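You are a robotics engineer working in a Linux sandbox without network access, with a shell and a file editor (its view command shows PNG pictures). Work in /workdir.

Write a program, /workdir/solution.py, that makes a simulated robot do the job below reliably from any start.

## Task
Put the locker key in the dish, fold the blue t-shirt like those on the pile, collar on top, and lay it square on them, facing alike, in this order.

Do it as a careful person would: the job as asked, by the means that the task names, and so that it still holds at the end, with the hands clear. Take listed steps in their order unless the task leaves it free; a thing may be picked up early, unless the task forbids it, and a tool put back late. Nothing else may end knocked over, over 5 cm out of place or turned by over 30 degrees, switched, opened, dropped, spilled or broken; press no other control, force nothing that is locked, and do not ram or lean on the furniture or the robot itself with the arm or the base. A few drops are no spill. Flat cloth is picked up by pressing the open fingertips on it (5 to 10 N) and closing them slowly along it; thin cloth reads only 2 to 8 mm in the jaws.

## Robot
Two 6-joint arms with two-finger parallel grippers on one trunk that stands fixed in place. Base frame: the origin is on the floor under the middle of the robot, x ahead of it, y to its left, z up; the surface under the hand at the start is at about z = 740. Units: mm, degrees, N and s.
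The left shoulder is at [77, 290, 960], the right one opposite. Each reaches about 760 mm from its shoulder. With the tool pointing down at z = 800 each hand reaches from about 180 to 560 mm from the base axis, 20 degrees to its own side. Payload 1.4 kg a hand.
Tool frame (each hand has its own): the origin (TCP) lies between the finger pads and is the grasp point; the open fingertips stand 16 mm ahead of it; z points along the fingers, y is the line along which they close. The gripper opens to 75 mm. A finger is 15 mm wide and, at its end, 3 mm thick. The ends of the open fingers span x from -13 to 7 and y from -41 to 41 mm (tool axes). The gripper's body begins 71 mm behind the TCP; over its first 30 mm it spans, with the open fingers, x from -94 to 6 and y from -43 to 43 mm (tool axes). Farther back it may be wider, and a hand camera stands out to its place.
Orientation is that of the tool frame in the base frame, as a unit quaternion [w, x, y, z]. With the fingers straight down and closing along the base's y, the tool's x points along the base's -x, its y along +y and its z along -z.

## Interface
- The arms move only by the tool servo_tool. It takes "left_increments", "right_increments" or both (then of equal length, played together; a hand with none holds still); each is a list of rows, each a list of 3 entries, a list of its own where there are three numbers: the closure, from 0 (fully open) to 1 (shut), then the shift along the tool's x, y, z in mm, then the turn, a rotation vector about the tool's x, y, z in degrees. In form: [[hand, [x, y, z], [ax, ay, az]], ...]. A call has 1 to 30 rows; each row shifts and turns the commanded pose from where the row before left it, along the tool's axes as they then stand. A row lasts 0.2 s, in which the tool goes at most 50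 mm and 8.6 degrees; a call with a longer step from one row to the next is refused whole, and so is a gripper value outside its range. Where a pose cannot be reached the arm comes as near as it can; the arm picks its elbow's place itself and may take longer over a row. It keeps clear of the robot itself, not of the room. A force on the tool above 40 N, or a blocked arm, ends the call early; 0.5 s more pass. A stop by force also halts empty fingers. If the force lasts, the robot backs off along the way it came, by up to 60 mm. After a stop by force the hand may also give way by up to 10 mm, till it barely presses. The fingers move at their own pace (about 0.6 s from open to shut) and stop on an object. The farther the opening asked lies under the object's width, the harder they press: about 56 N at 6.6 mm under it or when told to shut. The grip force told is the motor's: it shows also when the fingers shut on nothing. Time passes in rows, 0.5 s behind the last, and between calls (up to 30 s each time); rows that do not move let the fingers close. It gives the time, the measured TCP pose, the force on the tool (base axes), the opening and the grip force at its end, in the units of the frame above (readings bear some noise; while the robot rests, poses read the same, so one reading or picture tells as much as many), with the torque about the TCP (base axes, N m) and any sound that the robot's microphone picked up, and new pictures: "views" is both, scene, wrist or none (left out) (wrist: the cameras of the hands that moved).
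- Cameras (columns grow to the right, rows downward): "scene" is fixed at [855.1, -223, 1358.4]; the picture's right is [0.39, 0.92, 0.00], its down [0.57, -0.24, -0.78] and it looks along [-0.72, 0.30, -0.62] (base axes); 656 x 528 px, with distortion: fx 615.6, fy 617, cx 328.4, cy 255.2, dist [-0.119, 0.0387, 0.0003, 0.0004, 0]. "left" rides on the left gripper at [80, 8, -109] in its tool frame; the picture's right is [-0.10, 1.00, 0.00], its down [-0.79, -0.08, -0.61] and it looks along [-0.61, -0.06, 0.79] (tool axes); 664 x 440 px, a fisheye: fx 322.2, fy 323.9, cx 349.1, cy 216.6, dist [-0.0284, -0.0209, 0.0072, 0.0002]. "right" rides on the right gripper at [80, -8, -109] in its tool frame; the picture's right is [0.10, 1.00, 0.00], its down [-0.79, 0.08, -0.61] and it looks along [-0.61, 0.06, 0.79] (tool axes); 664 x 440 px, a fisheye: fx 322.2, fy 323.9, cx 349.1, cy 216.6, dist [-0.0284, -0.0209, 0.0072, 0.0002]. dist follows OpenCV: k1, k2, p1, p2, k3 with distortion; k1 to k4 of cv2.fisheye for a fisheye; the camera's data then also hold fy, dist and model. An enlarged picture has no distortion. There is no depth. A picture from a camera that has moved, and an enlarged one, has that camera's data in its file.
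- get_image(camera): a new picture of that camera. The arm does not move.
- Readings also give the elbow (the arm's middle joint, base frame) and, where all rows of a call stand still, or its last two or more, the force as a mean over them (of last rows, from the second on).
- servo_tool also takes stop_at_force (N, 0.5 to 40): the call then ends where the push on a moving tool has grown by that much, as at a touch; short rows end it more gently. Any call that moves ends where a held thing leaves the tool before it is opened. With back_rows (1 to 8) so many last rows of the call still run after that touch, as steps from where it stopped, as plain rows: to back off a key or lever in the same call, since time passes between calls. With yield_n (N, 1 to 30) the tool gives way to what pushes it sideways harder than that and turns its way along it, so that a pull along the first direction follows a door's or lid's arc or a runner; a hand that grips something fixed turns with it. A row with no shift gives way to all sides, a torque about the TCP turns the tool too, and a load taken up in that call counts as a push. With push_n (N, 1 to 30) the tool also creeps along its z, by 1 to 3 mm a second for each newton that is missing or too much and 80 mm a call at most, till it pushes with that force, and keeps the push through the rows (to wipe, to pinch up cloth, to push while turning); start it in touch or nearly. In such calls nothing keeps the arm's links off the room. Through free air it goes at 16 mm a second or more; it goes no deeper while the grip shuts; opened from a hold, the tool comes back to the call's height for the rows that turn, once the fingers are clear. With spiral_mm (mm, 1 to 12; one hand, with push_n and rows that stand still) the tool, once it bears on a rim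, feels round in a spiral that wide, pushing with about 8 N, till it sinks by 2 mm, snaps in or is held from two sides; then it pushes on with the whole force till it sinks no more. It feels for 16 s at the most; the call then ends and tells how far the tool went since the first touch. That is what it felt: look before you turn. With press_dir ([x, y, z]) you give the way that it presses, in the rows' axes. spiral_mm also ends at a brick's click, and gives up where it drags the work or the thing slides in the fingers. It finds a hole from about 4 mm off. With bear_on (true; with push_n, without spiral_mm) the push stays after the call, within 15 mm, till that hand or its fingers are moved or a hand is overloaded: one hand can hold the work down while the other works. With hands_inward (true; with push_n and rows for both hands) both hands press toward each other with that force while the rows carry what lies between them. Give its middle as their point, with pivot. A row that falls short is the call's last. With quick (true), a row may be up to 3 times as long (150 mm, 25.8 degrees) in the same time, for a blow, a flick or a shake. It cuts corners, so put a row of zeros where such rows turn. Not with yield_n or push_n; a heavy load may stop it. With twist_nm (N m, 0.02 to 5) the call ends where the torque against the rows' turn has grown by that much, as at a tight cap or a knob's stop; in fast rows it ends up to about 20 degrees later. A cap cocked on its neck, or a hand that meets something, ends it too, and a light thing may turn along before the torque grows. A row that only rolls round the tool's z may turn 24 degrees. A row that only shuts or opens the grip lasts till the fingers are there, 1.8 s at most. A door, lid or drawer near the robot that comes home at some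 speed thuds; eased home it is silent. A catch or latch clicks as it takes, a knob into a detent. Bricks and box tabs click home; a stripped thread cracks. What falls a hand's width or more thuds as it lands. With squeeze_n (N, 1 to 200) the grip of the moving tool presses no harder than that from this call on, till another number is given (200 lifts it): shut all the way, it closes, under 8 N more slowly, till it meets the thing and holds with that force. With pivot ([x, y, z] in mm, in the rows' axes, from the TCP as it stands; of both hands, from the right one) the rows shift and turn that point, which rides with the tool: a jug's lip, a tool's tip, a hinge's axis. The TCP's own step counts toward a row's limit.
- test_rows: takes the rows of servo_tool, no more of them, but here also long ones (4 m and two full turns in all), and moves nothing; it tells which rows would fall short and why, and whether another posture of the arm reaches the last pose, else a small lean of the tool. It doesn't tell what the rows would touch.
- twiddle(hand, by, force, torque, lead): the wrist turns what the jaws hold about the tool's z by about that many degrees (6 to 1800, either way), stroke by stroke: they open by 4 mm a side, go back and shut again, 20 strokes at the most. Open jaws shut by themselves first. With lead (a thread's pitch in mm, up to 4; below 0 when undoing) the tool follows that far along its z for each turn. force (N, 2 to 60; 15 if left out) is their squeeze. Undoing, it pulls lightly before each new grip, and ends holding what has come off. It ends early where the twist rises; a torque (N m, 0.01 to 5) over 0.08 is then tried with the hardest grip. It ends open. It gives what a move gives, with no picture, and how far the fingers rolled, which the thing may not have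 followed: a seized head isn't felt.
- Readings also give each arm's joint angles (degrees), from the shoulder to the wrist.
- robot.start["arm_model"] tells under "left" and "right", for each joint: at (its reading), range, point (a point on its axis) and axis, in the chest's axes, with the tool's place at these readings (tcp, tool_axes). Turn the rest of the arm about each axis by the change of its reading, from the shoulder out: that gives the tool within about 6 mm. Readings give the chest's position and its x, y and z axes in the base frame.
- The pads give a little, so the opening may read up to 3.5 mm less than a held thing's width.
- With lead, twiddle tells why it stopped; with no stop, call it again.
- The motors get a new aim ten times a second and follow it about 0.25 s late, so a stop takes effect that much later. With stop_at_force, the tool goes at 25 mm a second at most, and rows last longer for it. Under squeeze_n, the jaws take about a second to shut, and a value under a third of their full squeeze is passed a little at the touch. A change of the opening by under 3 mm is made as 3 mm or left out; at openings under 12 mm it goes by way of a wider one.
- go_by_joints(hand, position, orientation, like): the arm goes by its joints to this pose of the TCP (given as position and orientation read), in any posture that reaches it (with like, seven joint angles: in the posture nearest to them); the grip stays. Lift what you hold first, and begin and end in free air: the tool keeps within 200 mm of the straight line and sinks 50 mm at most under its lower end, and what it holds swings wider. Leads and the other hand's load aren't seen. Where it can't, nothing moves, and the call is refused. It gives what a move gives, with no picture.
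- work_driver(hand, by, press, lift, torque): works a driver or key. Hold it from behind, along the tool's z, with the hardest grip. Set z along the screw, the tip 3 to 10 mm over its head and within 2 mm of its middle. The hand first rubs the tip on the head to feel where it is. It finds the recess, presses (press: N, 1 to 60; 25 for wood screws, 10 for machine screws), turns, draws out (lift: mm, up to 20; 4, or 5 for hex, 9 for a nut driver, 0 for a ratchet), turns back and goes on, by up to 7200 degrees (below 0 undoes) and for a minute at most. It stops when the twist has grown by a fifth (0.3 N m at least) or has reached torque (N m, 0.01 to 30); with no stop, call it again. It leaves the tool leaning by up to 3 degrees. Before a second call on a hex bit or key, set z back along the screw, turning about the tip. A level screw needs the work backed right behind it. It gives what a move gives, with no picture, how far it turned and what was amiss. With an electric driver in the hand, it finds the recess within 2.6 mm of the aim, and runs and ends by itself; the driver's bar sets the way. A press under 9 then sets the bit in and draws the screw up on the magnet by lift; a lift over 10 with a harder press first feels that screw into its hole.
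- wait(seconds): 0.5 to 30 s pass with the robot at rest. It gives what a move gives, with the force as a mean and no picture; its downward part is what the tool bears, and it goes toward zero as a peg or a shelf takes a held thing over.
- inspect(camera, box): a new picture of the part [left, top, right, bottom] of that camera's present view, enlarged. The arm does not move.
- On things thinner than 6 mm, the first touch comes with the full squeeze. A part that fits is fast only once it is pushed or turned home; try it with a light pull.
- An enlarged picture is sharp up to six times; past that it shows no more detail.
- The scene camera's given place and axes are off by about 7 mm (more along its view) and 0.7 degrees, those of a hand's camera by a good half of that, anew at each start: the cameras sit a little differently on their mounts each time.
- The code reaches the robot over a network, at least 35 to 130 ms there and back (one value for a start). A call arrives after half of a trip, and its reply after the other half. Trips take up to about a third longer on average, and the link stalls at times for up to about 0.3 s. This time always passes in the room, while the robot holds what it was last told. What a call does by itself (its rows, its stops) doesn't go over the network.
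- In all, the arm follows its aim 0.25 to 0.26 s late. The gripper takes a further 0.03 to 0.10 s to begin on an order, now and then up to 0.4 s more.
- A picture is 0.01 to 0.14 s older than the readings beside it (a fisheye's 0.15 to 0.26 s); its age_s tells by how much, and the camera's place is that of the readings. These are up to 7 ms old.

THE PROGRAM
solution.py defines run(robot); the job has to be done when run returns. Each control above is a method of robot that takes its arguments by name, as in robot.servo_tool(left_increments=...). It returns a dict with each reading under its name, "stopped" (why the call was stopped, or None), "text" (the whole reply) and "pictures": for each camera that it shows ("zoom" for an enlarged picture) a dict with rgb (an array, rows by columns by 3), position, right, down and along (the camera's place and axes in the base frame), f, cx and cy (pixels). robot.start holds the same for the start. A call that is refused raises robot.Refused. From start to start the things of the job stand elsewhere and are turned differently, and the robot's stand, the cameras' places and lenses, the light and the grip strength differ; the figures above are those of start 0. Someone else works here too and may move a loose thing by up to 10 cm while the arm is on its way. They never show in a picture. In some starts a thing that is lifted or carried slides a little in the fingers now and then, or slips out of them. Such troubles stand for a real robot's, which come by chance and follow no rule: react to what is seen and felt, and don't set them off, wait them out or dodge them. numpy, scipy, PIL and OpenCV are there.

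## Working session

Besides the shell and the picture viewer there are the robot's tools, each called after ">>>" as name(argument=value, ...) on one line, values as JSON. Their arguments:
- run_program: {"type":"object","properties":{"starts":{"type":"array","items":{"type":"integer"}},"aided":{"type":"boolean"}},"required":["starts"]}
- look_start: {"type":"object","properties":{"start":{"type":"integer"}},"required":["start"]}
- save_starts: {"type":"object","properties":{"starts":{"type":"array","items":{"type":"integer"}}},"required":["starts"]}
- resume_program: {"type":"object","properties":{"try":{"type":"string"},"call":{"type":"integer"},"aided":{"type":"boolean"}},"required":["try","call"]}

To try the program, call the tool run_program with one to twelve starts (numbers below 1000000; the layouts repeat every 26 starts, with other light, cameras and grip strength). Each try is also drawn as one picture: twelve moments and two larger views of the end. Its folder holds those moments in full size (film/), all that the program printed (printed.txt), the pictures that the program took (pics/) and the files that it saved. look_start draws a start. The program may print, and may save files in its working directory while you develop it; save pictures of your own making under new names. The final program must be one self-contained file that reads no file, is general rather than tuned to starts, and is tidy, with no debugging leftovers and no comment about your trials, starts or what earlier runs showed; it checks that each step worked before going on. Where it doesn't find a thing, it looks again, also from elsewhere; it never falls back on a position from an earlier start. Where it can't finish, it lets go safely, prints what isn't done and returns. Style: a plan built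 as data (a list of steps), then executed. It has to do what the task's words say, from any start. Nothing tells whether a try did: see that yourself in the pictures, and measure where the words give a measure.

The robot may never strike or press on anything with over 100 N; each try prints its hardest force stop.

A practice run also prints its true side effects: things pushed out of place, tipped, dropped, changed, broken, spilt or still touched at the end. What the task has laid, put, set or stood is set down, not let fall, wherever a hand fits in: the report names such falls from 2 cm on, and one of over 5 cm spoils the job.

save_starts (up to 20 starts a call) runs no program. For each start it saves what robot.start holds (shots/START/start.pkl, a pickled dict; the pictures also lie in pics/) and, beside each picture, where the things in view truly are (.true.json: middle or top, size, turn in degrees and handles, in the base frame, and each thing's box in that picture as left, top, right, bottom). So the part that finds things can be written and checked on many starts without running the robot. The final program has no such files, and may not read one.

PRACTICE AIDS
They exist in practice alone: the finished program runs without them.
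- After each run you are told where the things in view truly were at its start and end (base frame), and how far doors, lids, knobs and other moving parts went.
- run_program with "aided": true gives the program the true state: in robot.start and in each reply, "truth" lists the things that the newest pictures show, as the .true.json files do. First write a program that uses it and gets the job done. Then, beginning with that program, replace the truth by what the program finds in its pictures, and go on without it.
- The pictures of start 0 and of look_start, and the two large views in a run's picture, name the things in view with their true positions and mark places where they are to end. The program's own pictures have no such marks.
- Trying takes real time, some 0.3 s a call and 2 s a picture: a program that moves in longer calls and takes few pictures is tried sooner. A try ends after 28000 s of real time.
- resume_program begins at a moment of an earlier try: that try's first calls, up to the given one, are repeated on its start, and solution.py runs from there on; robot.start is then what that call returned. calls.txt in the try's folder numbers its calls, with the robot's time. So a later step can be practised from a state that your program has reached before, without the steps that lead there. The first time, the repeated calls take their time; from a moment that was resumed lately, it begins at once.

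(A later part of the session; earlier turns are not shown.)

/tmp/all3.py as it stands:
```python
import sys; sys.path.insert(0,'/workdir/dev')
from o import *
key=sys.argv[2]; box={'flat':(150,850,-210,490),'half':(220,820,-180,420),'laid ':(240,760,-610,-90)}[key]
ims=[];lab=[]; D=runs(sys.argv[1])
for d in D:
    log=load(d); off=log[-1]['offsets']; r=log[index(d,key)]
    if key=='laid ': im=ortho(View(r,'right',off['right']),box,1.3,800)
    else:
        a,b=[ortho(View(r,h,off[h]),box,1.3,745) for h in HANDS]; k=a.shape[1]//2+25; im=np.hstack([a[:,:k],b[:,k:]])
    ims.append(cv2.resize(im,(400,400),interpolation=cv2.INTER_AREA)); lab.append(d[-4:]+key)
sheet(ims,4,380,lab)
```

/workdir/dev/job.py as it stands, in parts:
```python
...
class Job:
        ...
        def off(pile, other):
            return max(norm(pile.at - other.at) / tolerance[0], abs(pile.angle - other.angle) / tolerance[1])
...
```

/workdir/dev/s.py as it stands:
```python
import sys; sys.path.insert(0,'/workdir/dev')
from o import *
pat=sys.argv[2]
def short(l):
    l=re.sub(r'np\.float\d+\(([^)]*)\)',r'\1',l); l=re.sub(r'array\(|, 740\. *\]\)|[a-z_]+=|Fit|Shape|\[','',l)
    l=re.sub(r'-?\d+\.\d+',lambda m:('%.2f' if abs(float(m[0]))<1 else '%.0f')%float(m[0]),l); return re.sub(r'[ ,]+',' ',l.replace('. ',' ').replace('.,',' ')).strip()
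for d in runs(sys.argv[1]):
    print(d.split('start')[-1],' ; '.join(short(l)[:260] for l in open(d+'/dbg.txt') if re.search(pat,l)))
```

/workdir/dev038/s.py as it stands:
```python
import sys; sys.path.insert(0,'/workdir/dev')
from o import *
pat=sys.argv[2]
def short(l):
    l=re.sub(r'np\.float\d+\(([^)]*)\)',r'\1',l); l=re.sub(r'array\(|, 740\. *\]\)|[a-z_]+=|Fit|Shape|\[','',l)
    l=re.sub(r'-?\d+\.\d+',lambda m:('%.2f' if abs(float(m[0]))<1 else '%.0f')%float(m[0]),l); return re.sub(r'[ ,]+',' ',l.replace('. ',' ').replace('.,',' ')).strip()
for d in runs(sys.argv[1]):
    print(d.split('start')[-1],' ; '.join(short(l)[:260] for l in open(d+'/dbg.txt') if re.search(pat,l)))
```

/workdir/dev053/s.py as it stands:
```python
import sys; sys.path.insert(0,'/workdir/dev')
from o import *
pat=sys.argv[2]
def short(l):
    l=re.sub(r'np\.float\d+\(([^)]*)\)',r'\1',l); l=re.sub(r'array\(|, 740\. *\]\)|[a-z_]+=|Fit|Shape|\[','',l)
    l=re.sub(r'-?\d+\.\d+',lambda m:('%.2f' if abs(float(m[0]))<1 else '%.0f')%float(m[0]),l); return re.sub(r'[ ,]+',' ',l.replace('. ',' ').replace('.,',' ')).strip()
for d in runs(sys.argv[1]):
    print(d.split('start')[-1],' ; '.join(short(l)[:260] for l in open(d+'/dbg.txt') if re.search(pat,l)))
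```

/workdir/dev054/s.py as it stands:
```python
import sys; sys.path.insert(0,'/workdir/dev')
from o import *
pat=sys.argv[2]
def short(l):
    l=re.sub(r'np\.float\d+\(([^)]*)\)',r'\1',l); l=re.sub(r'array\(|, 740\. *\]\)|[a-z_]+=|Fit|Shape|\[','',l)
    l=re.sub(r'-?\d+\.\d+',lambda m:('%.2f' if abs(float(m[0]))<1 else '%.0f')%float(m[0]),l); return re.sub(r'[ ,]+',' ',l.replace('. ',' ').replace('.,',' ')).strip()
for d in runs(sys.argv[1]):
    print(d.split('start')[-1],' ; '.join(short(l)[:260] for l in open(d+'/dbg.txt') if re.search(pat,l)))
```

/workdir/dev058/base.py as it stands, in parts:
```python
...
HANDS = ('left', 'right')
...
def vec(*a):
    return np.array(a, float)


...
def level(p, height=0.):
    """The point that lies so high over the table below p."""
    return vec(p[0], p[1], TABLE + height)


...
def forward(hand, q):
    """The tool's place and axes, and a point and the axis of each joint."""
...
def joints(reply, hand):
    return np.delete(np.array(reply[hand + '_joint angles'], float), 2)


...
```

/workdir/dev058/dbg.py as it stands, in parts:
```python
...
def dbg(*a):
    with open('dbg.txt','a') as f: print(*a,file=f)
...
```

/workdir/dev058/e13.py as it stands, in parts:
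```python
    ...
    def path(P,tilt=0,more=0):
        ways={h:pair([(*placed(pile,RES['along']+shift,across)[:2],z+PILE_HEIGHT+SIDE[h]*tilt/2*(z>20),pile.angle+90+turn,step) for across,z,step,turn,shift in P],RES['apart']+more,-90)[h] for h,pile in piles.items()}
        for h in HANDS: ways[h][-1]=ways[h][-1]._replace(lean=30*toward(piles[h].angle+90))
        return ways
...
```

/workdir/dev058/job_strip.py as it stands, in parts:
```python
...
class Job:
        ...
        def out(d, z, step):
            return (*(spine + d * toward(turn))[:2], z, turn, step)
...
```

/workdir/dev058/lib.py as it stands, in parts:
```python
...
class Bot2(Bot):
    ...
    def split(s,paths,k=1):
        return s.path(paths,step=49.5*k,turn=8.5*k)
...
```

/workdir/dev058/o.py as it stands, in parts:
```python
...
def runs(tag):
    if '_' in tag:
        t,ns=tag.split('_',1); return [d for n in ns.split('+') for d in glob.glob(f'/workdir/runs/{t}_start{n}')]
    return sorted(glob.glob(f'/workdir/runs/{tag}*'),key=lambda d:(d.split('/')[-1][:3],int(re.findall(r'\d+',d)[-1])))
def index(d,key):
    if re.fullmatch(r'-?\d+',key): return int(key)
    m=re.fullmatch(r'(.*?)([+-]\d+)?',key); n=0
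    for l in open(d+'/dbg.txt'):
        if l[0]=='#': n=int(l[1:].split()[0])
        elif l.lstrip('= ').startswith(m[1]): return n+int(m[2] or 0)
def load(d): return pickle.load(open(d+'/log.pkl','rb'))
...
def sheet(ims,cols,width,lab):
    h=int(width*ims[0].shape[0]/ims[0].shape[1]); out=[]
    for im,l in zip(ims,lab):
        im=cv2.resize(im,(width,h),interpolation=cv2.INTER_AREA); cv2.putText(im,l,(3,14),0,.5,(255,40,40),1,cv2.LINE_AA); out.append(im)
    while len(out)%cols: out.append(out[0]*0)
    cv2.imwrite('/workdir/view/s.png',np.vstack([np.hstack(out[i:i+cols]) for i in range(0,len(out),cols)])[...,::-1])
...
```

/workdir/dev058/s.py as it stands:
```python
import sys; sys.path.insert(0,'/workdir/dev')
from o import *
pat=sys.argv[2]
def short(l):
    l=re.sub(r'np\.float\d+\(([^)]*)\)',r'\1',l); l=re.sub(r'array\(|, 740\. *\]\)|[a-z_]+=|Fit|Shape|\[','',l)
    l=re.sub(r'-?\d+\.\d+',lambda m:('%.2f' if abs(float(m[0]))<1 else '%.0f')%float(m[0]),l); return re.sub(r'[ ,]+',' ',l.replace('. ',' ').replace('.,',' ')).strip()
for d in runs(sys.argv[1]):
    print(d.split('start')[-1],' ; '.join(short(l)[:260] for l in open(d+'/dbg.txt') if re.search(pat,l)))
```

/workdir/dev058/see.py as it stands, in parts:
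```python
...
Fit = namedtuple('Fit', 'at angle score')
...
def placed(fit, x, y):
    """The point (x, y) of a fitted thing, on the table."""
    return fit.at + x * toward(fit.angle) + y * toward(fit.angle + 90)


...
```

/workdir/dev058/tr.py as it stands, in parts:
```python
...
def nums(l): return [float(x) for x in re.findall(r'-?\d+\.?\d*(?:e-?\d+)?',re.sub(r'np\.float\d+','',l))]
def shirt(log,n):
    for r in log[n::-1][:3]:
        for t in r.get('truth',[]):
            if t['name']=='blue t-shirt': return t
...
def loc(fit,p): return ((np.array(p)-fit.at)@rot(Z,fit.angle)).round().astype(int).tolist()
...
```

View /workdir/view/s.png

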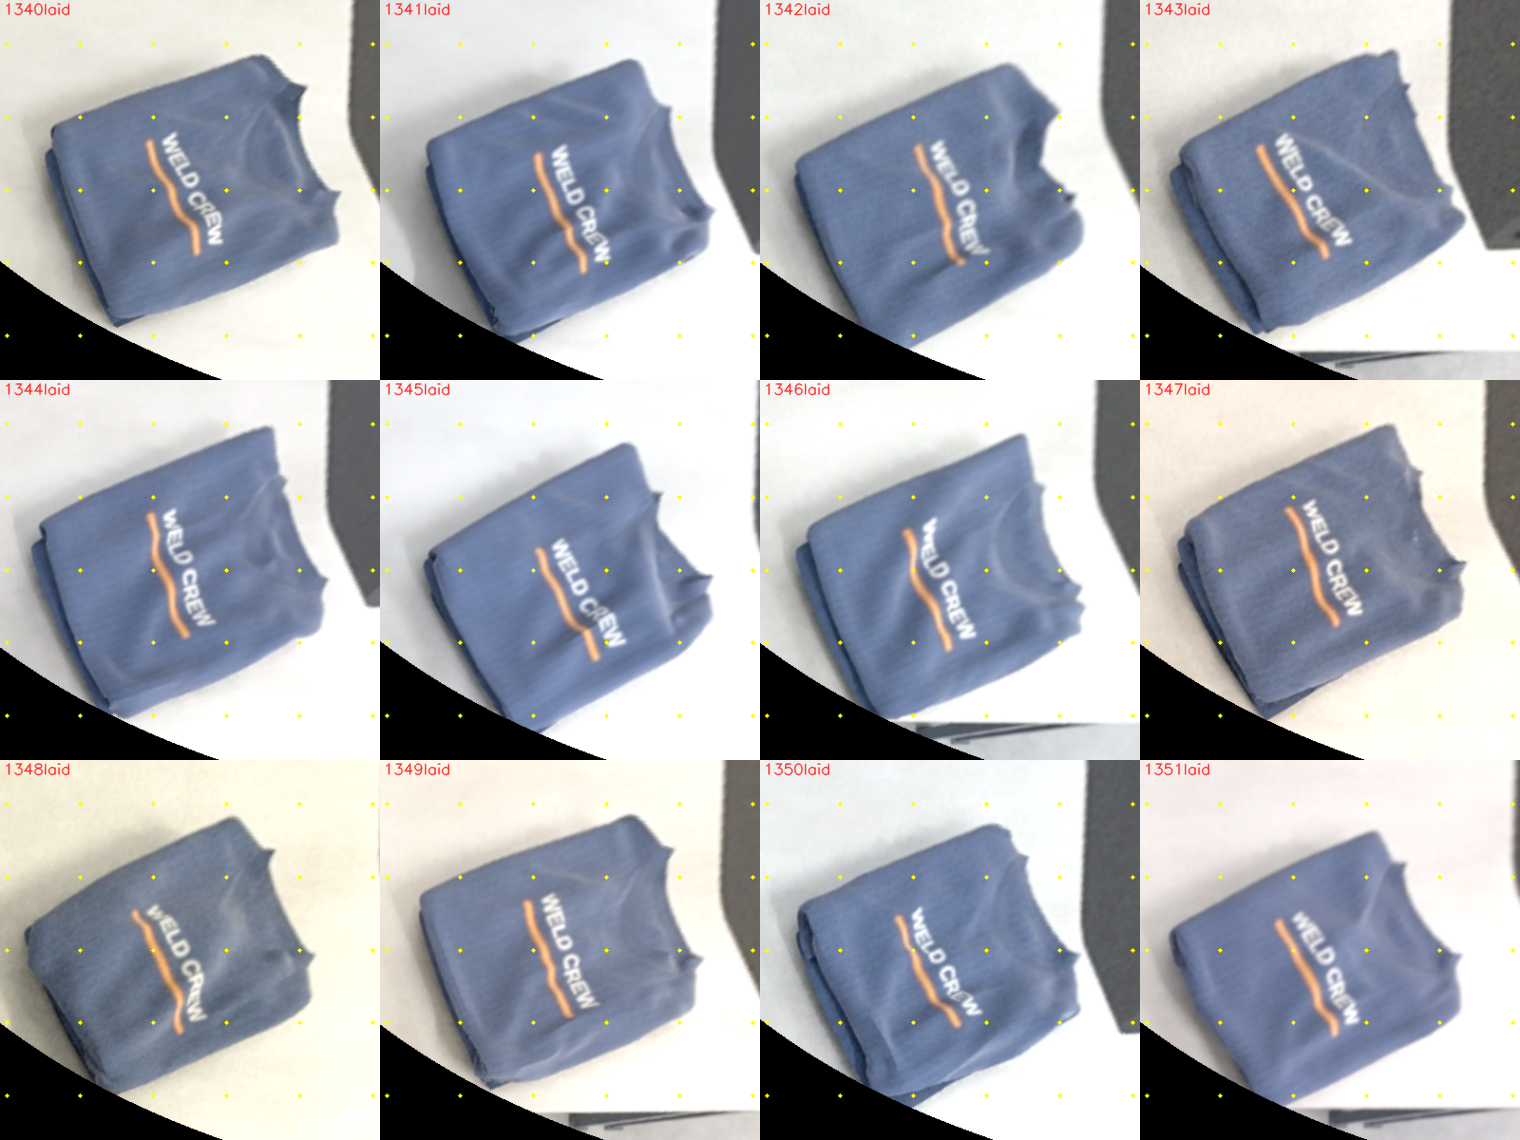

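```bash
cd /workdir; cat > /tmp/gp.py <<'E'
import sys; sys.path.insert(0,'/workdir/dev')
from tr import *
for tag in sys.argv[1:]:
  for d in runs(tag):
    log=load(d); out=[]; on=False
    for l in open(d+'/dbg.txt'):
        if l[0]=='#':
            n=int(l[1:].split()[0])
            if on: out.append('%.1f/%.1f'%(log[n]['left_finger_gap'],log[n]['right_finger_gap']))
        if l.startswith('inward'): on=True
        if l.startswith('gaps') and on: out=['%.1f/%.1f'%(log[n]['left_finger_gap'],log[n]['right_finger_gap'])]
        if l.startswith('laid0'): on=False
    print(d[-13:-10]+d[-5:],' '.join(o for o in out if float(o.split('/')[1])<15), log[-1]['left_finger_force'], max(r['right_finger_force'] for r in log))
E
python3 /tmp/gp.py 059 055; grep -n -A40 '^inward' runs/059_start1351/dbg.txt | cut -c1-220
```

```text
059t1340 3.2/8.3 3.2/7.6 2.9/7.6 2.9/5.0 2.9/5.0 2.9/5.0 0.0 52.4
059t1341 5.9/6.9 3.3/6.6 3.3/6.6 3.0/6.3 3.0/6.3 3.0/6.3 0.1 53.3
059t1342 2.9/7.0 2.6/6.8 2.6/6.8 2.6/6.5 2.6/6.5 2.6/6.5 0.1 60.2
059t1343 3.0/4.3 2.9/4.2 2.9/4.2 2.9/4.0 2.9/4.0 2.9/4.0 2.9/3.9 2.9/3.9 2.9/3.9 2.9/3.9 2.9/3.9 0.1 52.6
059t1344 4.0/7.8 3.7/7.1 3.4/7.1 3.1/6.8 3.1/6.8 3.1/6.8 3.1/6.5 2.8/6.5 2.8/6.2 2.8/6.2 2.8/6.2 0.0 52.1
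059t1345 6.1/6.1 3.2/6.1 2.9/5.8 2.9/5.4 2.9/5.4 2.9/5.4 0.0 54.8
059t1346 4.4/5.0 4.0/4.8 4.0/4.6 4.0/4.4 4.0/4.4 4.0/4.4 0.0 59.0
059t1347 3.3/6.3 3.3/5.1 3.0/5.1 3.0/4.8 3.0/4.8 3.0/4.8 0.1 57.3
059t1348 6.1/7.5 2.9/4.4 2.7/4.2 2.7/4.2 2.7/4.2 2.7/4.2 2.7/4.2 2.7/4.2 2.4/4.1 2.4/4.1 2.4/4.1 0.1 54.4
059t1349 3.5/8.0 2.9/7.0 2.9/7.0 2.9/7.0 2.9/7.0 2.9/7.0 0.1 53.7
059t1350 5.3/6.6 2.9/6.2 2.9/6.1 2.9/4.8 2.9/4.8 2.9/4.8 0.1 55.5
059t1351 3.7/6.8 3.4/4.0 3.1/4.0 3.1/4.0 3.1/4.0 3.1/4.0 0.1 54.5
055t1252 2.0/6.7 1.7/6.4 1.7/6.2 1.7/6.2 1.7/6.2 1.7/6.2 1.7/6.2 1.7/6.2 1.7/6.2 1.7/6.2 1.7/6.2 1.7/6.2 1.7/5.9 1.7/5.9 1.7/5.0 1.7/5.0 1.7/5.0 1.7/4.8 1.7/4.8 1.7/4.8 1.7/4.8 1.7/4.8 0.1 57.8
055t1253 2.5/4.8 2.5/4.6 2.5/4.4 2.5/4.4 2.5/4.4 2.5/4.4 2.5/4.4 2.5/4.4 2.5/4.2 2.5/4.2 2.5/4.2 2.5/4.2 2.5/4.2 2.5/4.2 2.5/4.2 2.5/4.2 2.5/4.0 2.5/4.0 2.5/4.0 2.5/4.0 2.5/4.0 0.0 57.7
055t1255 8.0/5.9 3.1/5.6 3.1/5.6 3.1/5.2 3.1/5.6 3.1/5.6 3.1/5.2 3.1/5.6 3.1/5.2 3.1/5.2 3.1/5.2 2.8/5.2 2.8/5.2 2.8/5.2 2.8/5.2 2.8/5.2 2.8/5.2 2.8/5.2 2.8/3.5 2.8/3.5 2.8/3.5 0.1 54.7
055t1256 1.2/5.6 1.2/5.6 1.2/5.4 1.2/3.6 1.2/3.6 1.2/3.6 1.2/3.6 1.2/3.6 1.2/3.4 1.2/3.6 1.2/3.6 1.2/3.4 1.2/3.4 1.2/3.4 1.2/3.4 1.2/3.4 1.2/3.4 1.2/3.4 1.2/3.4 1.2/3.4 1.2/3.4 0.0 58.8
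055t1257 2.4/7.0 2.2/6.4 2.2/6.4 2.2/6.2 2.2/6.2 2.2/6.2 2.2/6.2 2.2/6.2 2.2/6.1 2.2/6.1 2.2/6.1 2.2/6.1 2.2/6.1 2.0/5.9 2.0/5.9 2.0/5.9 2.0/5.9 2.0/6.0 2.0/5.8 2.0/5.8 2.0/5.8 0.2 60.3
055t1259 2.0/7.2 2.0/3.8 2.0/3.8 2.0/3.8 2.0/3.8 2.0/3.8 2.0/3.8 2.0/3.8 2.0/3.5 2.0/3.5 2.0/3.5 2.0/3.5 2.0/3.5 2.0/3.5 2.0/3.5 2.0/3.5 2.0/3.5 2.0/3.5 2.0/3.5 2.0/3.5 2.0/3.5 0.1 50.7
055t1261 2.0/4.0 2.0/3.9 2.0/3.9 2.0/3.8 2.0/3.8 2.0/3.8 2.0/3.8 2.0/3.8 2.0/3.6 2.0/3.6 2.0/3.6 2.0/3.6 2.0/3.6 2.0/3.6 2.0/3.6 2.0/3.6 2.0/3.6 2.0/3.6 2.0/3.6 2.0/3.6 2.0/3.6 0.1 52.6
055t1263 1.5/4.9 1.1/4.9 1.1/4.9 1.1/4.6 1.1/4.6 1.1/4.6 1.1/4.6 1.1/4.6 1.1/4.6 1.1/4.6 1.1/4.6 1.1/4.6 1.1/4.6 1.1/4.6 1.1/4.6 1.1/4.6 1.1/4.6 1.1/4.6 1.1/4.6 1.1/4.6 1.1/4.6 0.1 53.6
055t1264 2.0/8.6 2.0/5.5 2.0/5.3 2.0/5.1 2.0/5.1 2.0/5.1 2.0/5.1 2.0/5.1 2.0/4.8 2.0/4.8 2.0/4.8 2.0/4.8 2.0/4.8 2.0/4.8 2.0/4.8 2.0/4.8 2.0/4.8 2.0/4.8 2.0/4.6 2.0/4.6 2.0/4.6 0.0 60.5
055t1266 4.3/4.5 2.4/4.0 2.2/4.0 2.2/3.9 2.2/3.9 2.2/3.9 2.2/3.9 2.2/3.9 2.1/3.9 2.1/3.9 2.1/3.9 2.1/3.9 2.1/3.9 1.9/3.9 1.9/3.9 1.9/3.9 1.9/3.9 1.9/3.9 1.9/3.9 1.9/3.9 1.9/3.9 0.1 52.6
055t1268 1.9/6.5 1.9/6.2 1.9/5.9 1.9/4.7 1.9/4.7 1.9/4.7 1.9/4.7 1.9/4.7 1.9/4.7 1.9/4.7 1.9/4.7 1.9/4.7 1.9/4.7 1.9/4.3 1.9/4.3 1.9/4.3 1.9/4.3 1.9/4.3 1.9/4.3 1.9/4.3 1.9/4.3 0.1 59.6
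055t1273 1.9/6.7 1.9/6.2 1.7/6.0 1.7/5.0 1.7/5.0 1.7/5.0 1.7/4.8 1.7/4.8 1.7/4.8 1.7/4.8 1.7/4.8 1.7/4.8 1.7/4.8 1.7/4.8 1.7/4.8 1.7/4.8 1.7/4.8 1.7/4.8 1.7/4.6 1.7/4.6 1.7/4.6 0.0 54.5
117:inward 6.748495090201269
118-test left hand would fall short: row 4 (row 4: the arm would meet the other arm; short by 16.0 mm and 1.0 degrees; another posture of the arm reaches the l
119-choice [(-2, 25), (-2, 28)]
120-#72 t=223.3 (3s)  | l [324   6 824] e[2 0 5] F[0 0 1] g37.2 | r [574 -22 827] e[ 2 -2  7] F[0 0 1] g56.1  
121-#73 t=226.5 (33s)  | l [324   3 756] e[ 18 -17  21] F[0 1 9] g1.9 | r [578 -19 759] e[28 12 46] F[0 0 8] g6.8  
122-gaps [1.9, 6.8]
123-#74 t=227.9 (16s)  | l [318  12 770] e[ -4   6 -15] F[ 1  1 -4] g43.7 | r [577 -18 759] e[28 13 46] F[-2 -1  9] g6.8  ['left hand out of reach, approached as far as the arm can: row 4 (row 4: the arm would meet the o
124-#75 t=231.2 (39s)  | l [327   6 755] e[ 23 -17  22] F[-3  2 14] g3.7 | r [577 -18 759] e[28 13 46] F[-4 -4  9] g6.8  
125-gaps [3.7, 6.8]
126-ahead 125.0
127-#76 t=235.5 (64s)  | l [ 282   18 1273] e[  7  -7 -20] F[ 2 -1 -5] g3.4 | r [ 492 -160 1281] e[-8 10 -8] F[2 4 6] g4.0  
128-#77 t=238.3 (31s)  | l [ 328 -205 1286] e[  4  -5 -34] F[ -2   5 -10] g3.1 | r [ 410 -467 1309] e[-3 24 -4] F[-1  3  2] g4.0  
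129-#78 t=245.0 (92s)  | l [ 349 -210  887] e[ 5 -5  4] F[-2  7  0] g3.1 | r [ 460 -468  886] e[-2  7 -6] F[ 6 -2  0] g4.0  
130-#79 t=246.5 (23s)  | l [ 293 -242  808] e[ 9 -5  3] F[-1 10  2] g3.1 | r [ 405 -494  809] e[0 1 4] F[1 0 2] g4.0  
131-#80 t=247.5 (14s) l | l [ 292 -242  808] e[ 9 -6  3] F[0 7 0] g3.1 | r [ 405 -494  809] e[0 1 3] F[0 1 1] g4.0  
132-lay 0 -8.4
133-#81 t=252.2 (34s)  | l [ 290 -228  913] e[  3   5 -19] F[-2  6 -2] g32.2 | r [ 408 -494  932] e[-1  0 -8] F[ 0  0 -2] g33.8  
134-== smooth_collar
135-#82 t=256.2 (4s)  | l [ 292  421 1234] e[ 1 -1 -8] F[ 2 -3 -1] g75.0 | r [ 408 -494  932] e[-1 -1 -8] F[ 0  1 -2] g33.8  
136-#83 t=258.6 (3s) r | l [ 291  423 1235] e[ 0  0 -7] F[ 2 -2 -1] g75.0 | r [ 423 -375 1046] e[ 1 -2 -5] F[ 1 -1  0] g74.4  
137-resync left [ 0.   0.3 -6.8]
138-#84 t=259.5 (1s)  | l [ 292  423 1241] e[ 0  1 -1] F[ 0 -2 -3] g75.0 | r [ 423 -375 1046] e[ 1 -2 -5] F[ 1 -2 -1] g74.4  
139-laid0 24.0
140-#85 t=261.7 (1s)  | l [ 292  423 1241] e[ 0  1 -1] F[ 1 -2 -3] g75.0 | r [ 532 -459  837] e[-1  2  6] F[-3  1  0] g74.4  
141-#86 t=265.1 (33s)  | l [ 292  423 1241] e[ 0  1 -1] F[ 0 -2 -2] g75.0 | r [ 546 -490  802] e[-2  2  0] F[-6  3 -1] g74.4  
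142-drawn [31.  -0.3  0.5] 34.0
143-#87 t=266.8 (10s)  | l [ 292  423 1241] e[ 0  1 -1] F[ 2 -2 -3] g75.0 | r [ 546 -492  905] e[ 0 -1 -6] F[-2  2 -1] g74.4  
144-== check_pile
145-#88 t=271.3 (4s) r | l [ 292  423 1241] e[ 0  0 -1] F[ 0 -1 -3] g75.0 | r [ 333  -95 1317] e[ 0 -1 -2] F[ 2 -1 -2] g74.4  
146-pile (array([ 489.8, -354. ,  740. ]), np.float64(-63.05483449066483)) Fit(at=array([ 459.2, -314.3,  740. ]), angle=np.float64(-62.586598478072574), score=np.float64(166.3072503850927))
147-laid [-0.1 18.3 -4.6 11.1]
148-label Fit(at=array([49.3,  8.9,  0. ]), angle=np.float64(-0.4682360125922571), score=1.0)
149-#89 t=276.9 (5s) rl | l [ 293  422 1242] e[2 0 1] F[0 1 0] g75.0 | r [ 296 -431 1252] e[-1 -1  2] F[ 0 -1  2] g74.4  
150-#90 t=282.4 (4s) r | l [ 293  422 1243] e[2 0 1] F[-1  0 -1] g75.0 | r [ 331  -95 1319] e[-2 -2  1] F[ 0 -3 -4] g74.4  
151-pile (array([ 489.8, -354. ,  740. ]), np.float64(-63.05483449066483)) Fit(at=array([ 459.3, -313.6,  740. ]), angle=np.float64(-62.734157489381346), score=np.float64(165.50246536053987))
152-end
153-#91 t=286.9 (4s)  | l [ 293  422 1243] e[2 0 1] F[ 0  0 -1] g75.0 | r [ 295 -431 1253] e[-1 -1  3] F[1 2 2] g74.4  
```

View /workdir/runs/059_start1342/zoom.png

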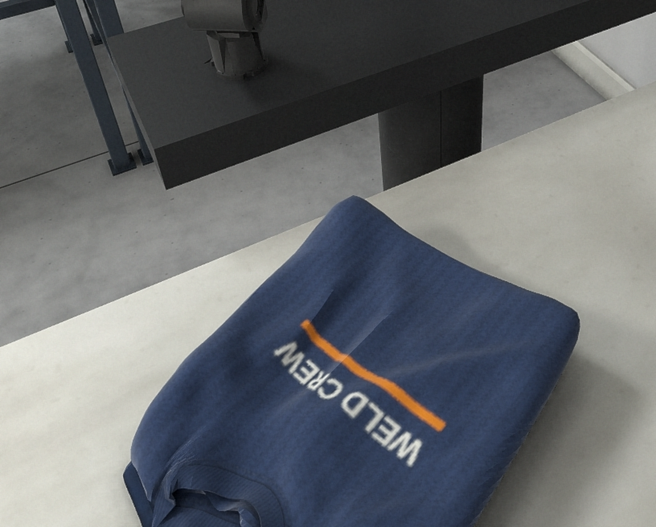

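```bash
cd /workdir; cat dev/o.py | head -50; cat > /tmp/ba4.py <<'E'
import sys; sys.path.insert(0,'/workdir/dev')
from o import *
ims=[];lab=[]
for d in runs(sys.argv[1]):
    log=load(d)
    for key in ('laid0',):
        k=index(d,key)
        while 'right' not in log[k].get('pictures',{}): k-=1
        im=log[k]['pictures']['right']['rgb'][0:300,170:520]
        im=np.clip((im/255.)**.6*255,0,255).astype('u1')
        ims.append(cv2.resize(im,(400,400),interpolation=cv2.INTER_CUBIC)); lab.append(d[-4:]+key)
sheet(ims,4,380,lab)
E
python3 /tmp/ba4.py 059; grep -h '^drawn\|^laid0\|^reach\|^close' runs/059_start1342/dbg.txt
```

```text
import sys,glob,re
for f in ('base','see','cal','shape','push','dbg'): exec(open(f'/workdir/dev/{f}.py').read())
def runs(tag):
    if '_' in tag:
        t,ns=tag.split('_',1); return [d for n in ns.split('+') for d in glob.glob(f'/workdir/runs/{t}_start{n}')]
    return sorted(glob.glob(f'/workdir/runs/{tag}*'),key=lambda d:(d.split('/')[-1][:3],int(re.findall(r'\d+',d)[-1])))
def index(d,key):
    if re.fullmatch(r'-?\d+',key): return int(key)
    m=re.fullmatch(r'(.*?)([+-]\d+)?',key); n=0
    for l in open(d+'/dbg.txt'):
        if l[0]=='#': n=int(l[1:].split()[0])
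        elif l.lstrip('= ').startswith(m[1]): return n+int(m[2] or 0)
def load(d): return pickle.load(open(d+'/log.pkl','rb'))
def gam(im):
    return (255*np.clip(im/np.percentile(im.mean(2),92)*1.0,0,1)**0.65).astype('u1')
def gridp(box,res,z=745):
    XX,YY=np.meshgrid(np.arange(box[1],box[0],-res),np.arange(box[3],box[2],-res),indexing='ij'); return np.dstack([XX,YY,np.full_like(XX,z,float)])
def ortho(w,box,res=1.5,z=745):
    im=w.sample(gam(w.rgb),gridp(box,res,z))
    for x in range(200,box[1],100):
        for y in range(-900,1000,100): cv2.circle(im,(int((box[3]-y)/res),int((box[1]-x)/res)),4 if y==0 and x==500 else 2,(255,255,0),-1)
    return im
def sheet(ims,cols,width,lab):
    h=int(width*ims[0].shape[0]/ims[0].shape[1]); out=[]
    for im,l in zip(ims,lab):
        im=cv2.resize(im,(width,h),interpolation=cv2.INTER_AREA); cv2.putText(im,l,(3,14),0,.5,(255,40,40),1,cv2.LINE_AA); out.append(im)
    while len(out)%cols: out.append(out[0]*0)
    cv2.imwrite('/workdir/view/s.png',np.vstack([np.hstack(out[i:i+cols]) for i in range(0,len(out),cols)])[...,::-1])
if __name__=='__main__':
    # o.py tag cols width box idx:cam[:r] ...
    ims=[];lab=[];box=eval(sys.argv[4])
    for tag in sys.argv[1].split(','):
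      for d in runs(tag):
        try: log=load(d)
        except Exception as e: print(d,e); continue
        for spec in sys.argv[5:]:
            s=spec.split(':'); cam={'l':'left','r':'right','s':'scene'}[s[1]]
            try: r=log[index(d,s[0])]; c=r['pictures'][cam]
            except Exception: print('missing',d,spec); continue
            off=log[-1].get('offsets',{}).get(cam,np.zeros(6))
            ims.append(gam(c['rgb']) if len(s)>2 or cam=='scene' else ortho(View(r,cam,off),box)); lab.append(d.split('start')[-1]+' '+spec)
    sheet(ims,int(sys.argv[2]),int(sys.argv[3]),lab)
def drawfit(im,box,res,fit,outline,col=(255,0,0)):
    P=np.array([placed(fit,*p) for p in outline]); cv2.polylines(im,[np.rint(np.c_[box[3]-P[:,1],box[1]-P[:,0]]/res).astype('i4')],False,col,1,cv2.LINE_AA)
close Fit(at=array([475. , 115.9, 740. ]), angle=np.float64(-6.509308913906011), score=np.float64(180.90285748554305)) Fit(at=array([678.,  96., 740.]), angle=-8.425950480157212, score=0.5860939025878906)
reach 153.5 178.0 -5.205316410488942
laid0 28.400000000000002
drawn [27.2 -1.5  1.9] 38.400000000000006
```

View /workdir/view/s.png

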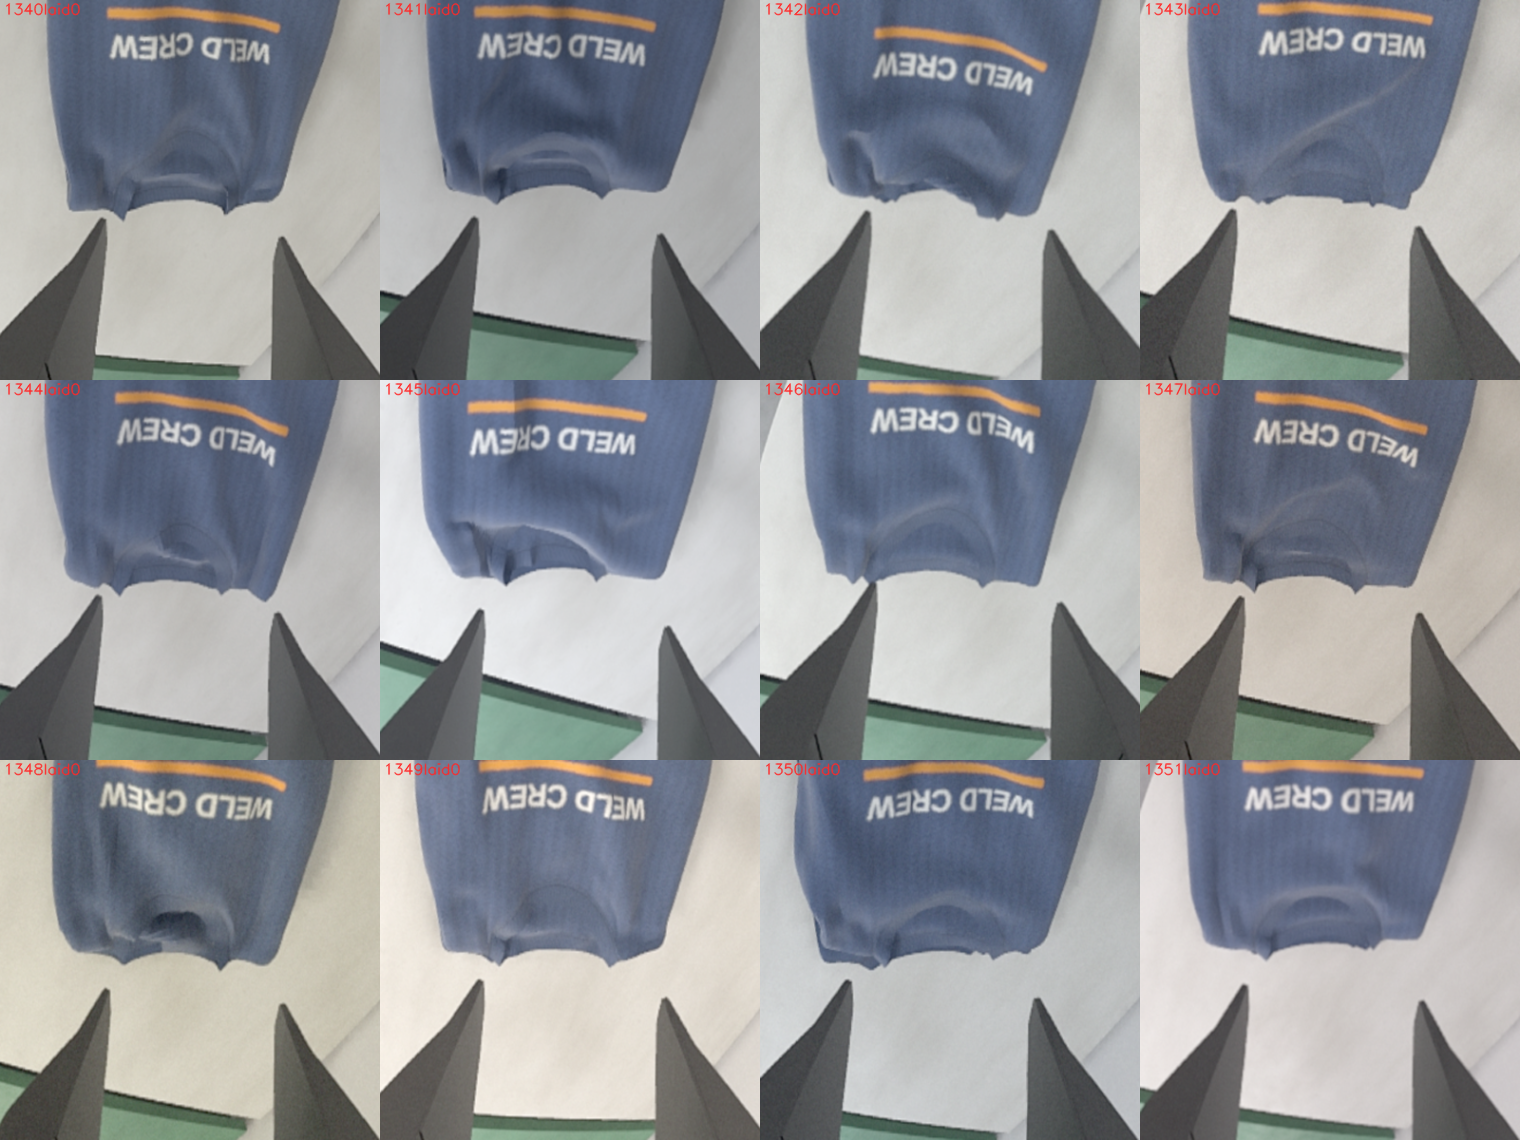

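```bash
cd /workdir; python3 /tmp/all3.py 059 flat; cp view/s.png view/s1.png; python3 /tmp/all3.py 059 half; python3 dev/s.py 059 '^slack|^flat|^reach' | cut -c1-260
```

```text
1340 slack -6 252 ; flat (618 152 4 177) {'left': 244 'right': 229} ; reach 136 188 -7
1341 slack -18 247 ; flat (616 144 4 172) {'left': 244 'right': 221} ; reach 146 183 -1
1342 slack 0.52 235 ; flat (611 162 6 166) {'left': 237 'right': 223} ; reach 154 178 -5
1343 slack -15 253 ; flat (590 127 2 183) {'left': 245 'right': 228} ; reach 110 200 -7
1344 slack -14 247 ; flat (619 156 6 165) {'left': 241 'right': 232} ; reach 136 186 -8
1345 slack -17 255 ; flat (625 126 3 177) {'left': 245 'right': 205} ; reach 142 181 -1
1346 slack 8 251 ; flat (597 143 3 182) {'left': 239 'right': 211} ; reach 126 183 -4
1347 slack 10 235 ; flat (607 143 5 162) {'left': 234 'right': 228} ; reach 134 185 -6
1348 slack -13 239 ; flat (611 136 6 173) {'left': 240 'right': 219} ; reach 139 176 -1
1349 slack 5 236 ; flat (610 156 6 165) {'left': 237 'right': 203} ; reach 145 182 -3
1350 slack 3 251 ; flat (613 133 4 164) {'left': 239 'right': 220} ; reach 143 181 -1
1351 slack 34 244 ; flat (592 146 2 164) {'left': 234 'right': 208} ; reach 137 187 -2
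```

View /workdir/view/s1.png

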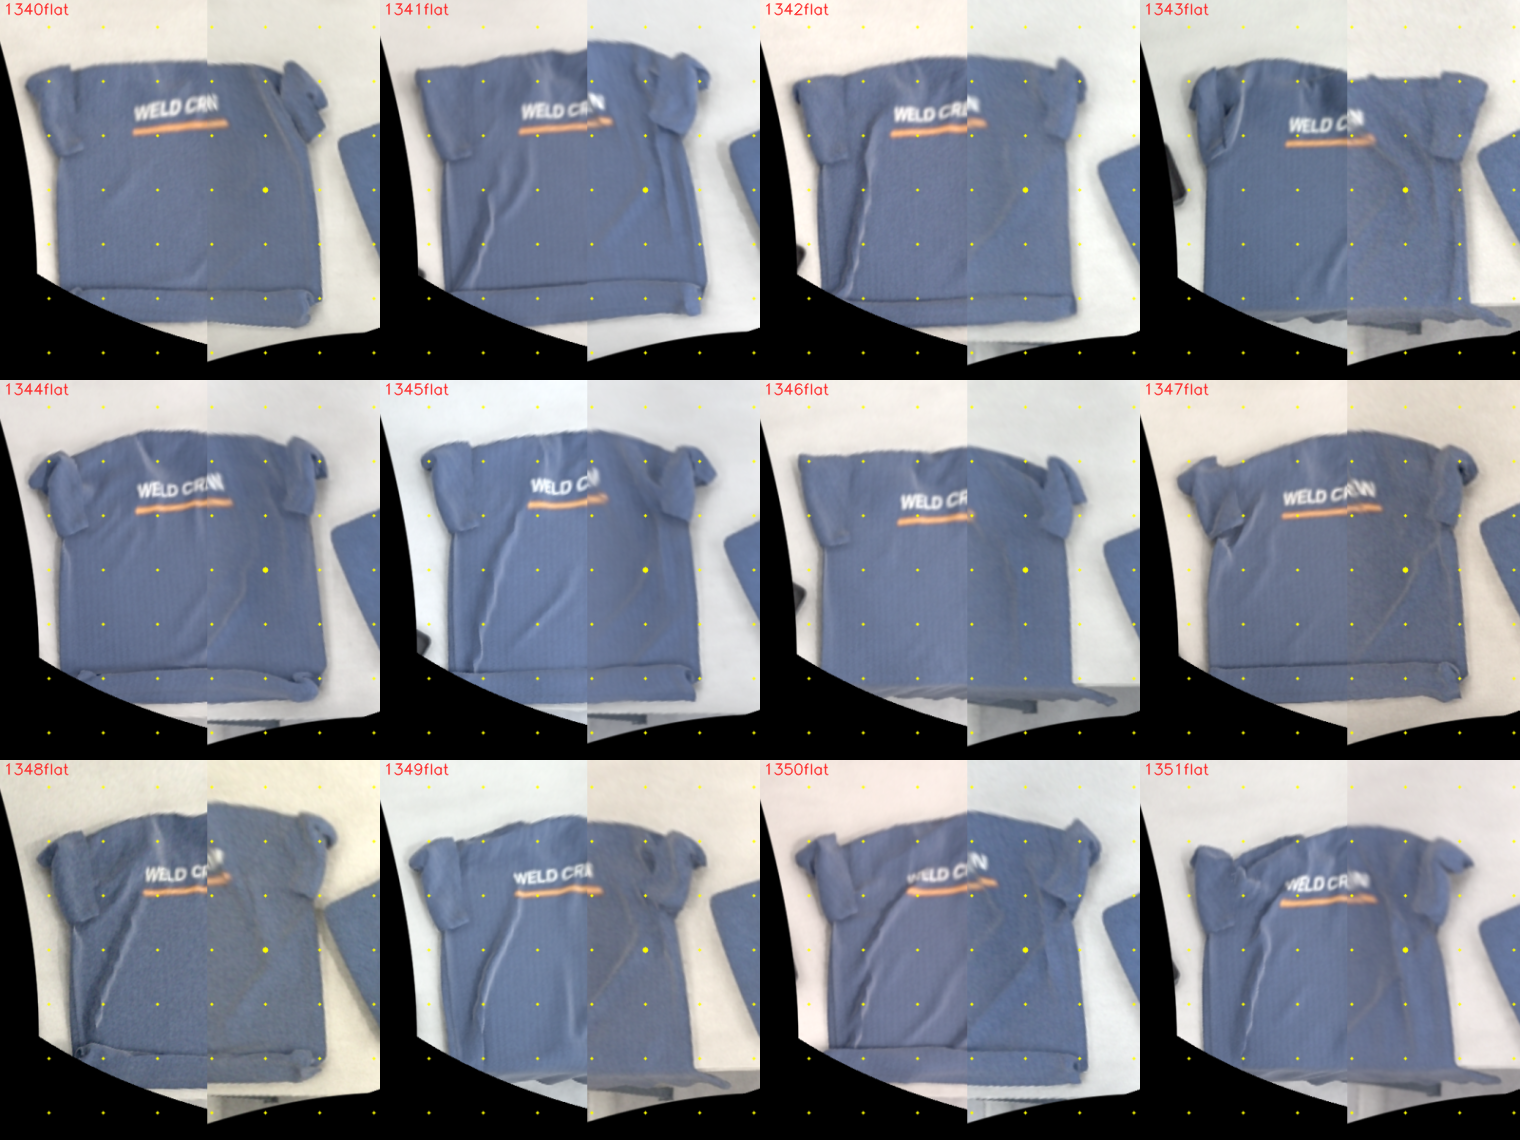

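View /workdir/view/s.png

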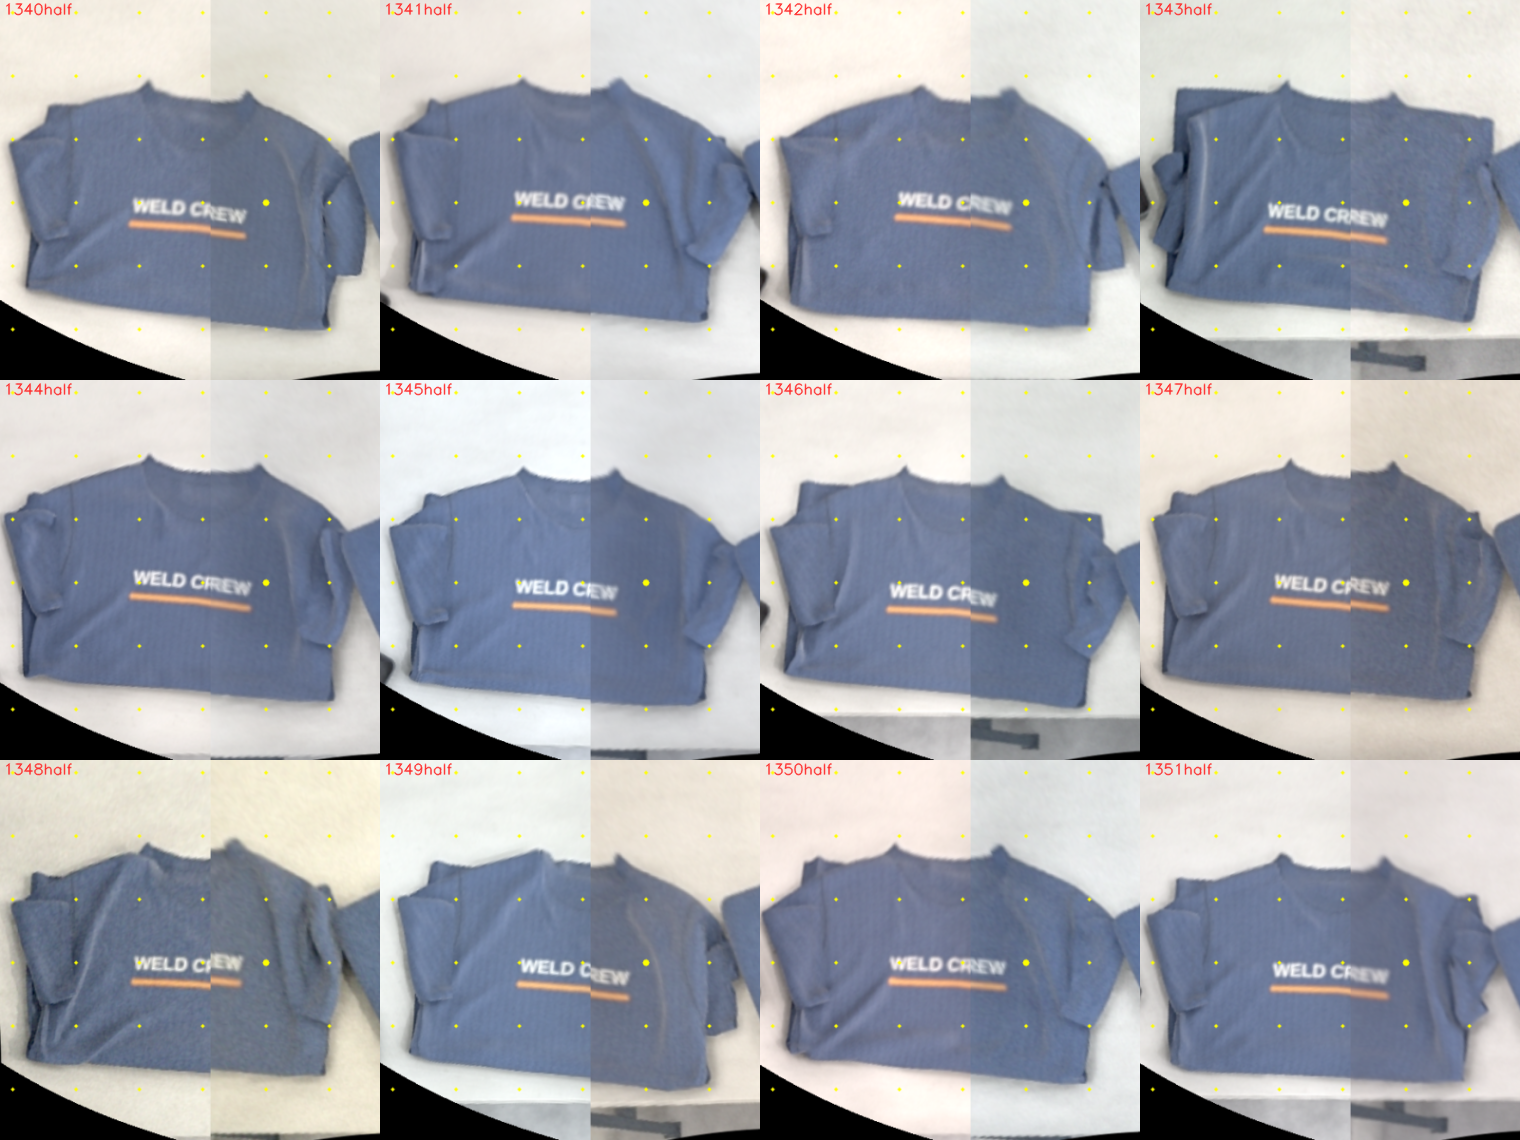

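```bash
cd /workdir; grep -n "shift\b\|slack" dev054/job.py dev056/job.py | head -20; cat > /tmp/bk.py <<'E'
import sys; sys.path.insert(0,'/workdir/dev')
from tr import *
rows=[]
for tag in sys.argv[1:]:
  for d in runs(tag):
    try: log=load(d)
    except Exception: continue
    R={}; n=0
    for l in open(d+'/dbg.txt'):
        if l[0]=='#': n=int(l[1:].split()[0])
        if l.startswith('slack'): v=nums(l); R['slack']=v[0]; R['side']=v[1] if len(v)>1 else np.nan
        if l.startswith('flat'):
            v=nums(l); R['x'],R['y'],R['a'],R['len'],R['rl'],R['rr']=v[0],v[1],v[3],v[4],v[5],v[6]; R['n']=n
        if l.startswith('gaps') and 'n' in R and 'line' not in R:
            s=Fit(vec(R['x'],R['y'],740),R['a'],1); off=log[-1]['offsets']
            tips=[]
            for h in HANDS:
                p,Q=forward(h,joints(log[n],h)+off[h])[:2]; tips.append(loc(s,p+12*Q[:,2]))
            R['line']=-(tips[0][0]+tips[1][0])/2; R['lr']=-tips[1][0]; R['gl'],R['gr']=nums(l)
        if l.startswith('close'):
            v=nums(l); t=shirt(log,n)
            if not t: continue
            s=Fit(placed(Fit(level(t['neck']),v[8],1),-208,0),v[8],1)
            (a,b)=[loc(s,p) for p in t['own_corners'][:2]]
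            R['hl'],R['hr']=a[0],b[0]; R['bl'],R['br']=[-loc(s,p)[0] for p in t['corners'][:2]]
        if l.startswith('reach'): R['back']=nums(l)[0]
    if 'back' in R and 'hl' in R and 'side' in R:
        R['name']=d[-13:-10]+d[-5:]; R['tag']=tag; rows.append(R)
pickle.dump(rows,open('/tmp/bk.pkl','wb'))
for r in rows: print(r['name'],*['%s %d'%(k,r[k]) for k in ('x','side','slack','len','line','back','bl','br','hl','hr') if r[k]==r[k]])
E
python3 /tmp/bk.py 054 055 056 057 058 059 | awk 'NR%6==0'
```

```text
dev054/job.py:377:        # The long side shows the body's heading better than the stripe does; a shirt that lies short holds slack.
dev054/job.py:380:        slack = np.clip(SHOULDER_LINE - shoulder[0], -35, 35)
dev054/job.py:381:        stripe = stripe._replace(angle=stripe.angle + np.clip((HALF_BODY - side) / np.pi, -7, 7) - .055 * slack)
dev054/job.py:382:        line = placed(stripe, .42 * slack - STRIPE_TO_WAIST, 0)
dev054/job.py:383:        dbg('slack', slack, side)  # DEV
dev054/job.py:465:        ways = {h: pair([(*placed(pile, along + shift, across)[:2], z + PILE_HEIGHT, pile.angle + 90 + turn, step)
dev054/job.py:466:                         for across, z, step, turn, shift in LAYING], apart, -90, pull=PULL)[h]
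dev054/job.py:475:        self.slack, self.under = 8 + .4 * (165 - ahead), piles['right']
dev054/job.py:481:        self.look(right=sighting('right', placed(pile, 30, 0) + 60 * Z, pile.angle, 380.)); dbg('laid0', self.slack)  # DEV
dev054/job.py:483:        length = min(self.slack, 30.) + 10
dev056/job.py:378:        # The long side shows the body's heading better than the stripe does; a shirt that lies short holds slack.
dev056/job.py:381:        slack = np.clip(SHOULDER_LINE - shoulder[0], -35, 35)
dev056/job.py:382:        stripe = stripe._replace(angle=.85 * stripe.angle + np.clip(.21 * (HALF_BODY - side), -5, 5) - .055 * slack)
dev056/job.py:384:        dbg('slack', slack, side)  # DEV
dev056/job.py:468:        self.slack, self.under = 8 + .4 * (165 - ahead), piles['right']
dev056/job.py:472:        ways = {h: pair([(*placed(pile, along + shift + share * forward, across + 2 * share * leftward)[:2],
dev056/job.py:474:                         for (across, z, step, turn, shift), share in zip(LAYING, [1] * 7 + [.8, .4, 0])],
dev056/job.py:491:        self.look(right=sighting('right', placed(pile, 30, 0) + 60 * Z, pile.angle, 380.)); dbg('laid0', self.slack)  # DEV
dev056/job.py:493:        length = min(self.slack, 30.) + 10
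054t1262 x 618 side 256 slack -24 len 170 line 145 back 137 bl 108 br 148 hl 218 hr 120
054t1276 x 599 side 244 slack 0 len 175 line 135 back 137 bl 120 br 141 hl 178 hr 121
055t1259 x 602 side 249 slack 13 len 173 line 129 back 138 bl 140 br 133 hl 167 hr 146
055t1273 x 591 side 236 slack 27 len 160 line 125 back 113 bl 135 br 127 hl 167 hr 202
056t1282 x 608 side 243 slack 3 len 171 line 143 back 147 bl 126 br 152 hl 168 hr 84
056t1288 x 634 side 248 slack -35 len 173 line 152 back 142 bl 119 br 142 hl 172 hr 122
057t1294 x 605 side 241 slack 2 len 177 line 141 back 134 bl 125 br 136 hl 176 hr 146
057t1313 x 590 side 229 slack 9 len 159 line 142 back 146 bl 151 br 144 hl 118 hr 111
058t1316 x 599 side 247 slack -1 len 164 line 135 back 144 bl 141 br 134 hl 147 hr 139
058t1339 x 580 side 248 slack 13 len 166 line 127 back 135 bl 134 br 140 hl 147 hr 162
059t1345 x 625 side 255 slack -17 len 176 line 141 back 142 bl 136 br 138 hl 159 hr 141
059t1351 x 591 side 244 slack 33 len 164 line 131 back 137 bl 119 br 137 hl 180 hr 163
```

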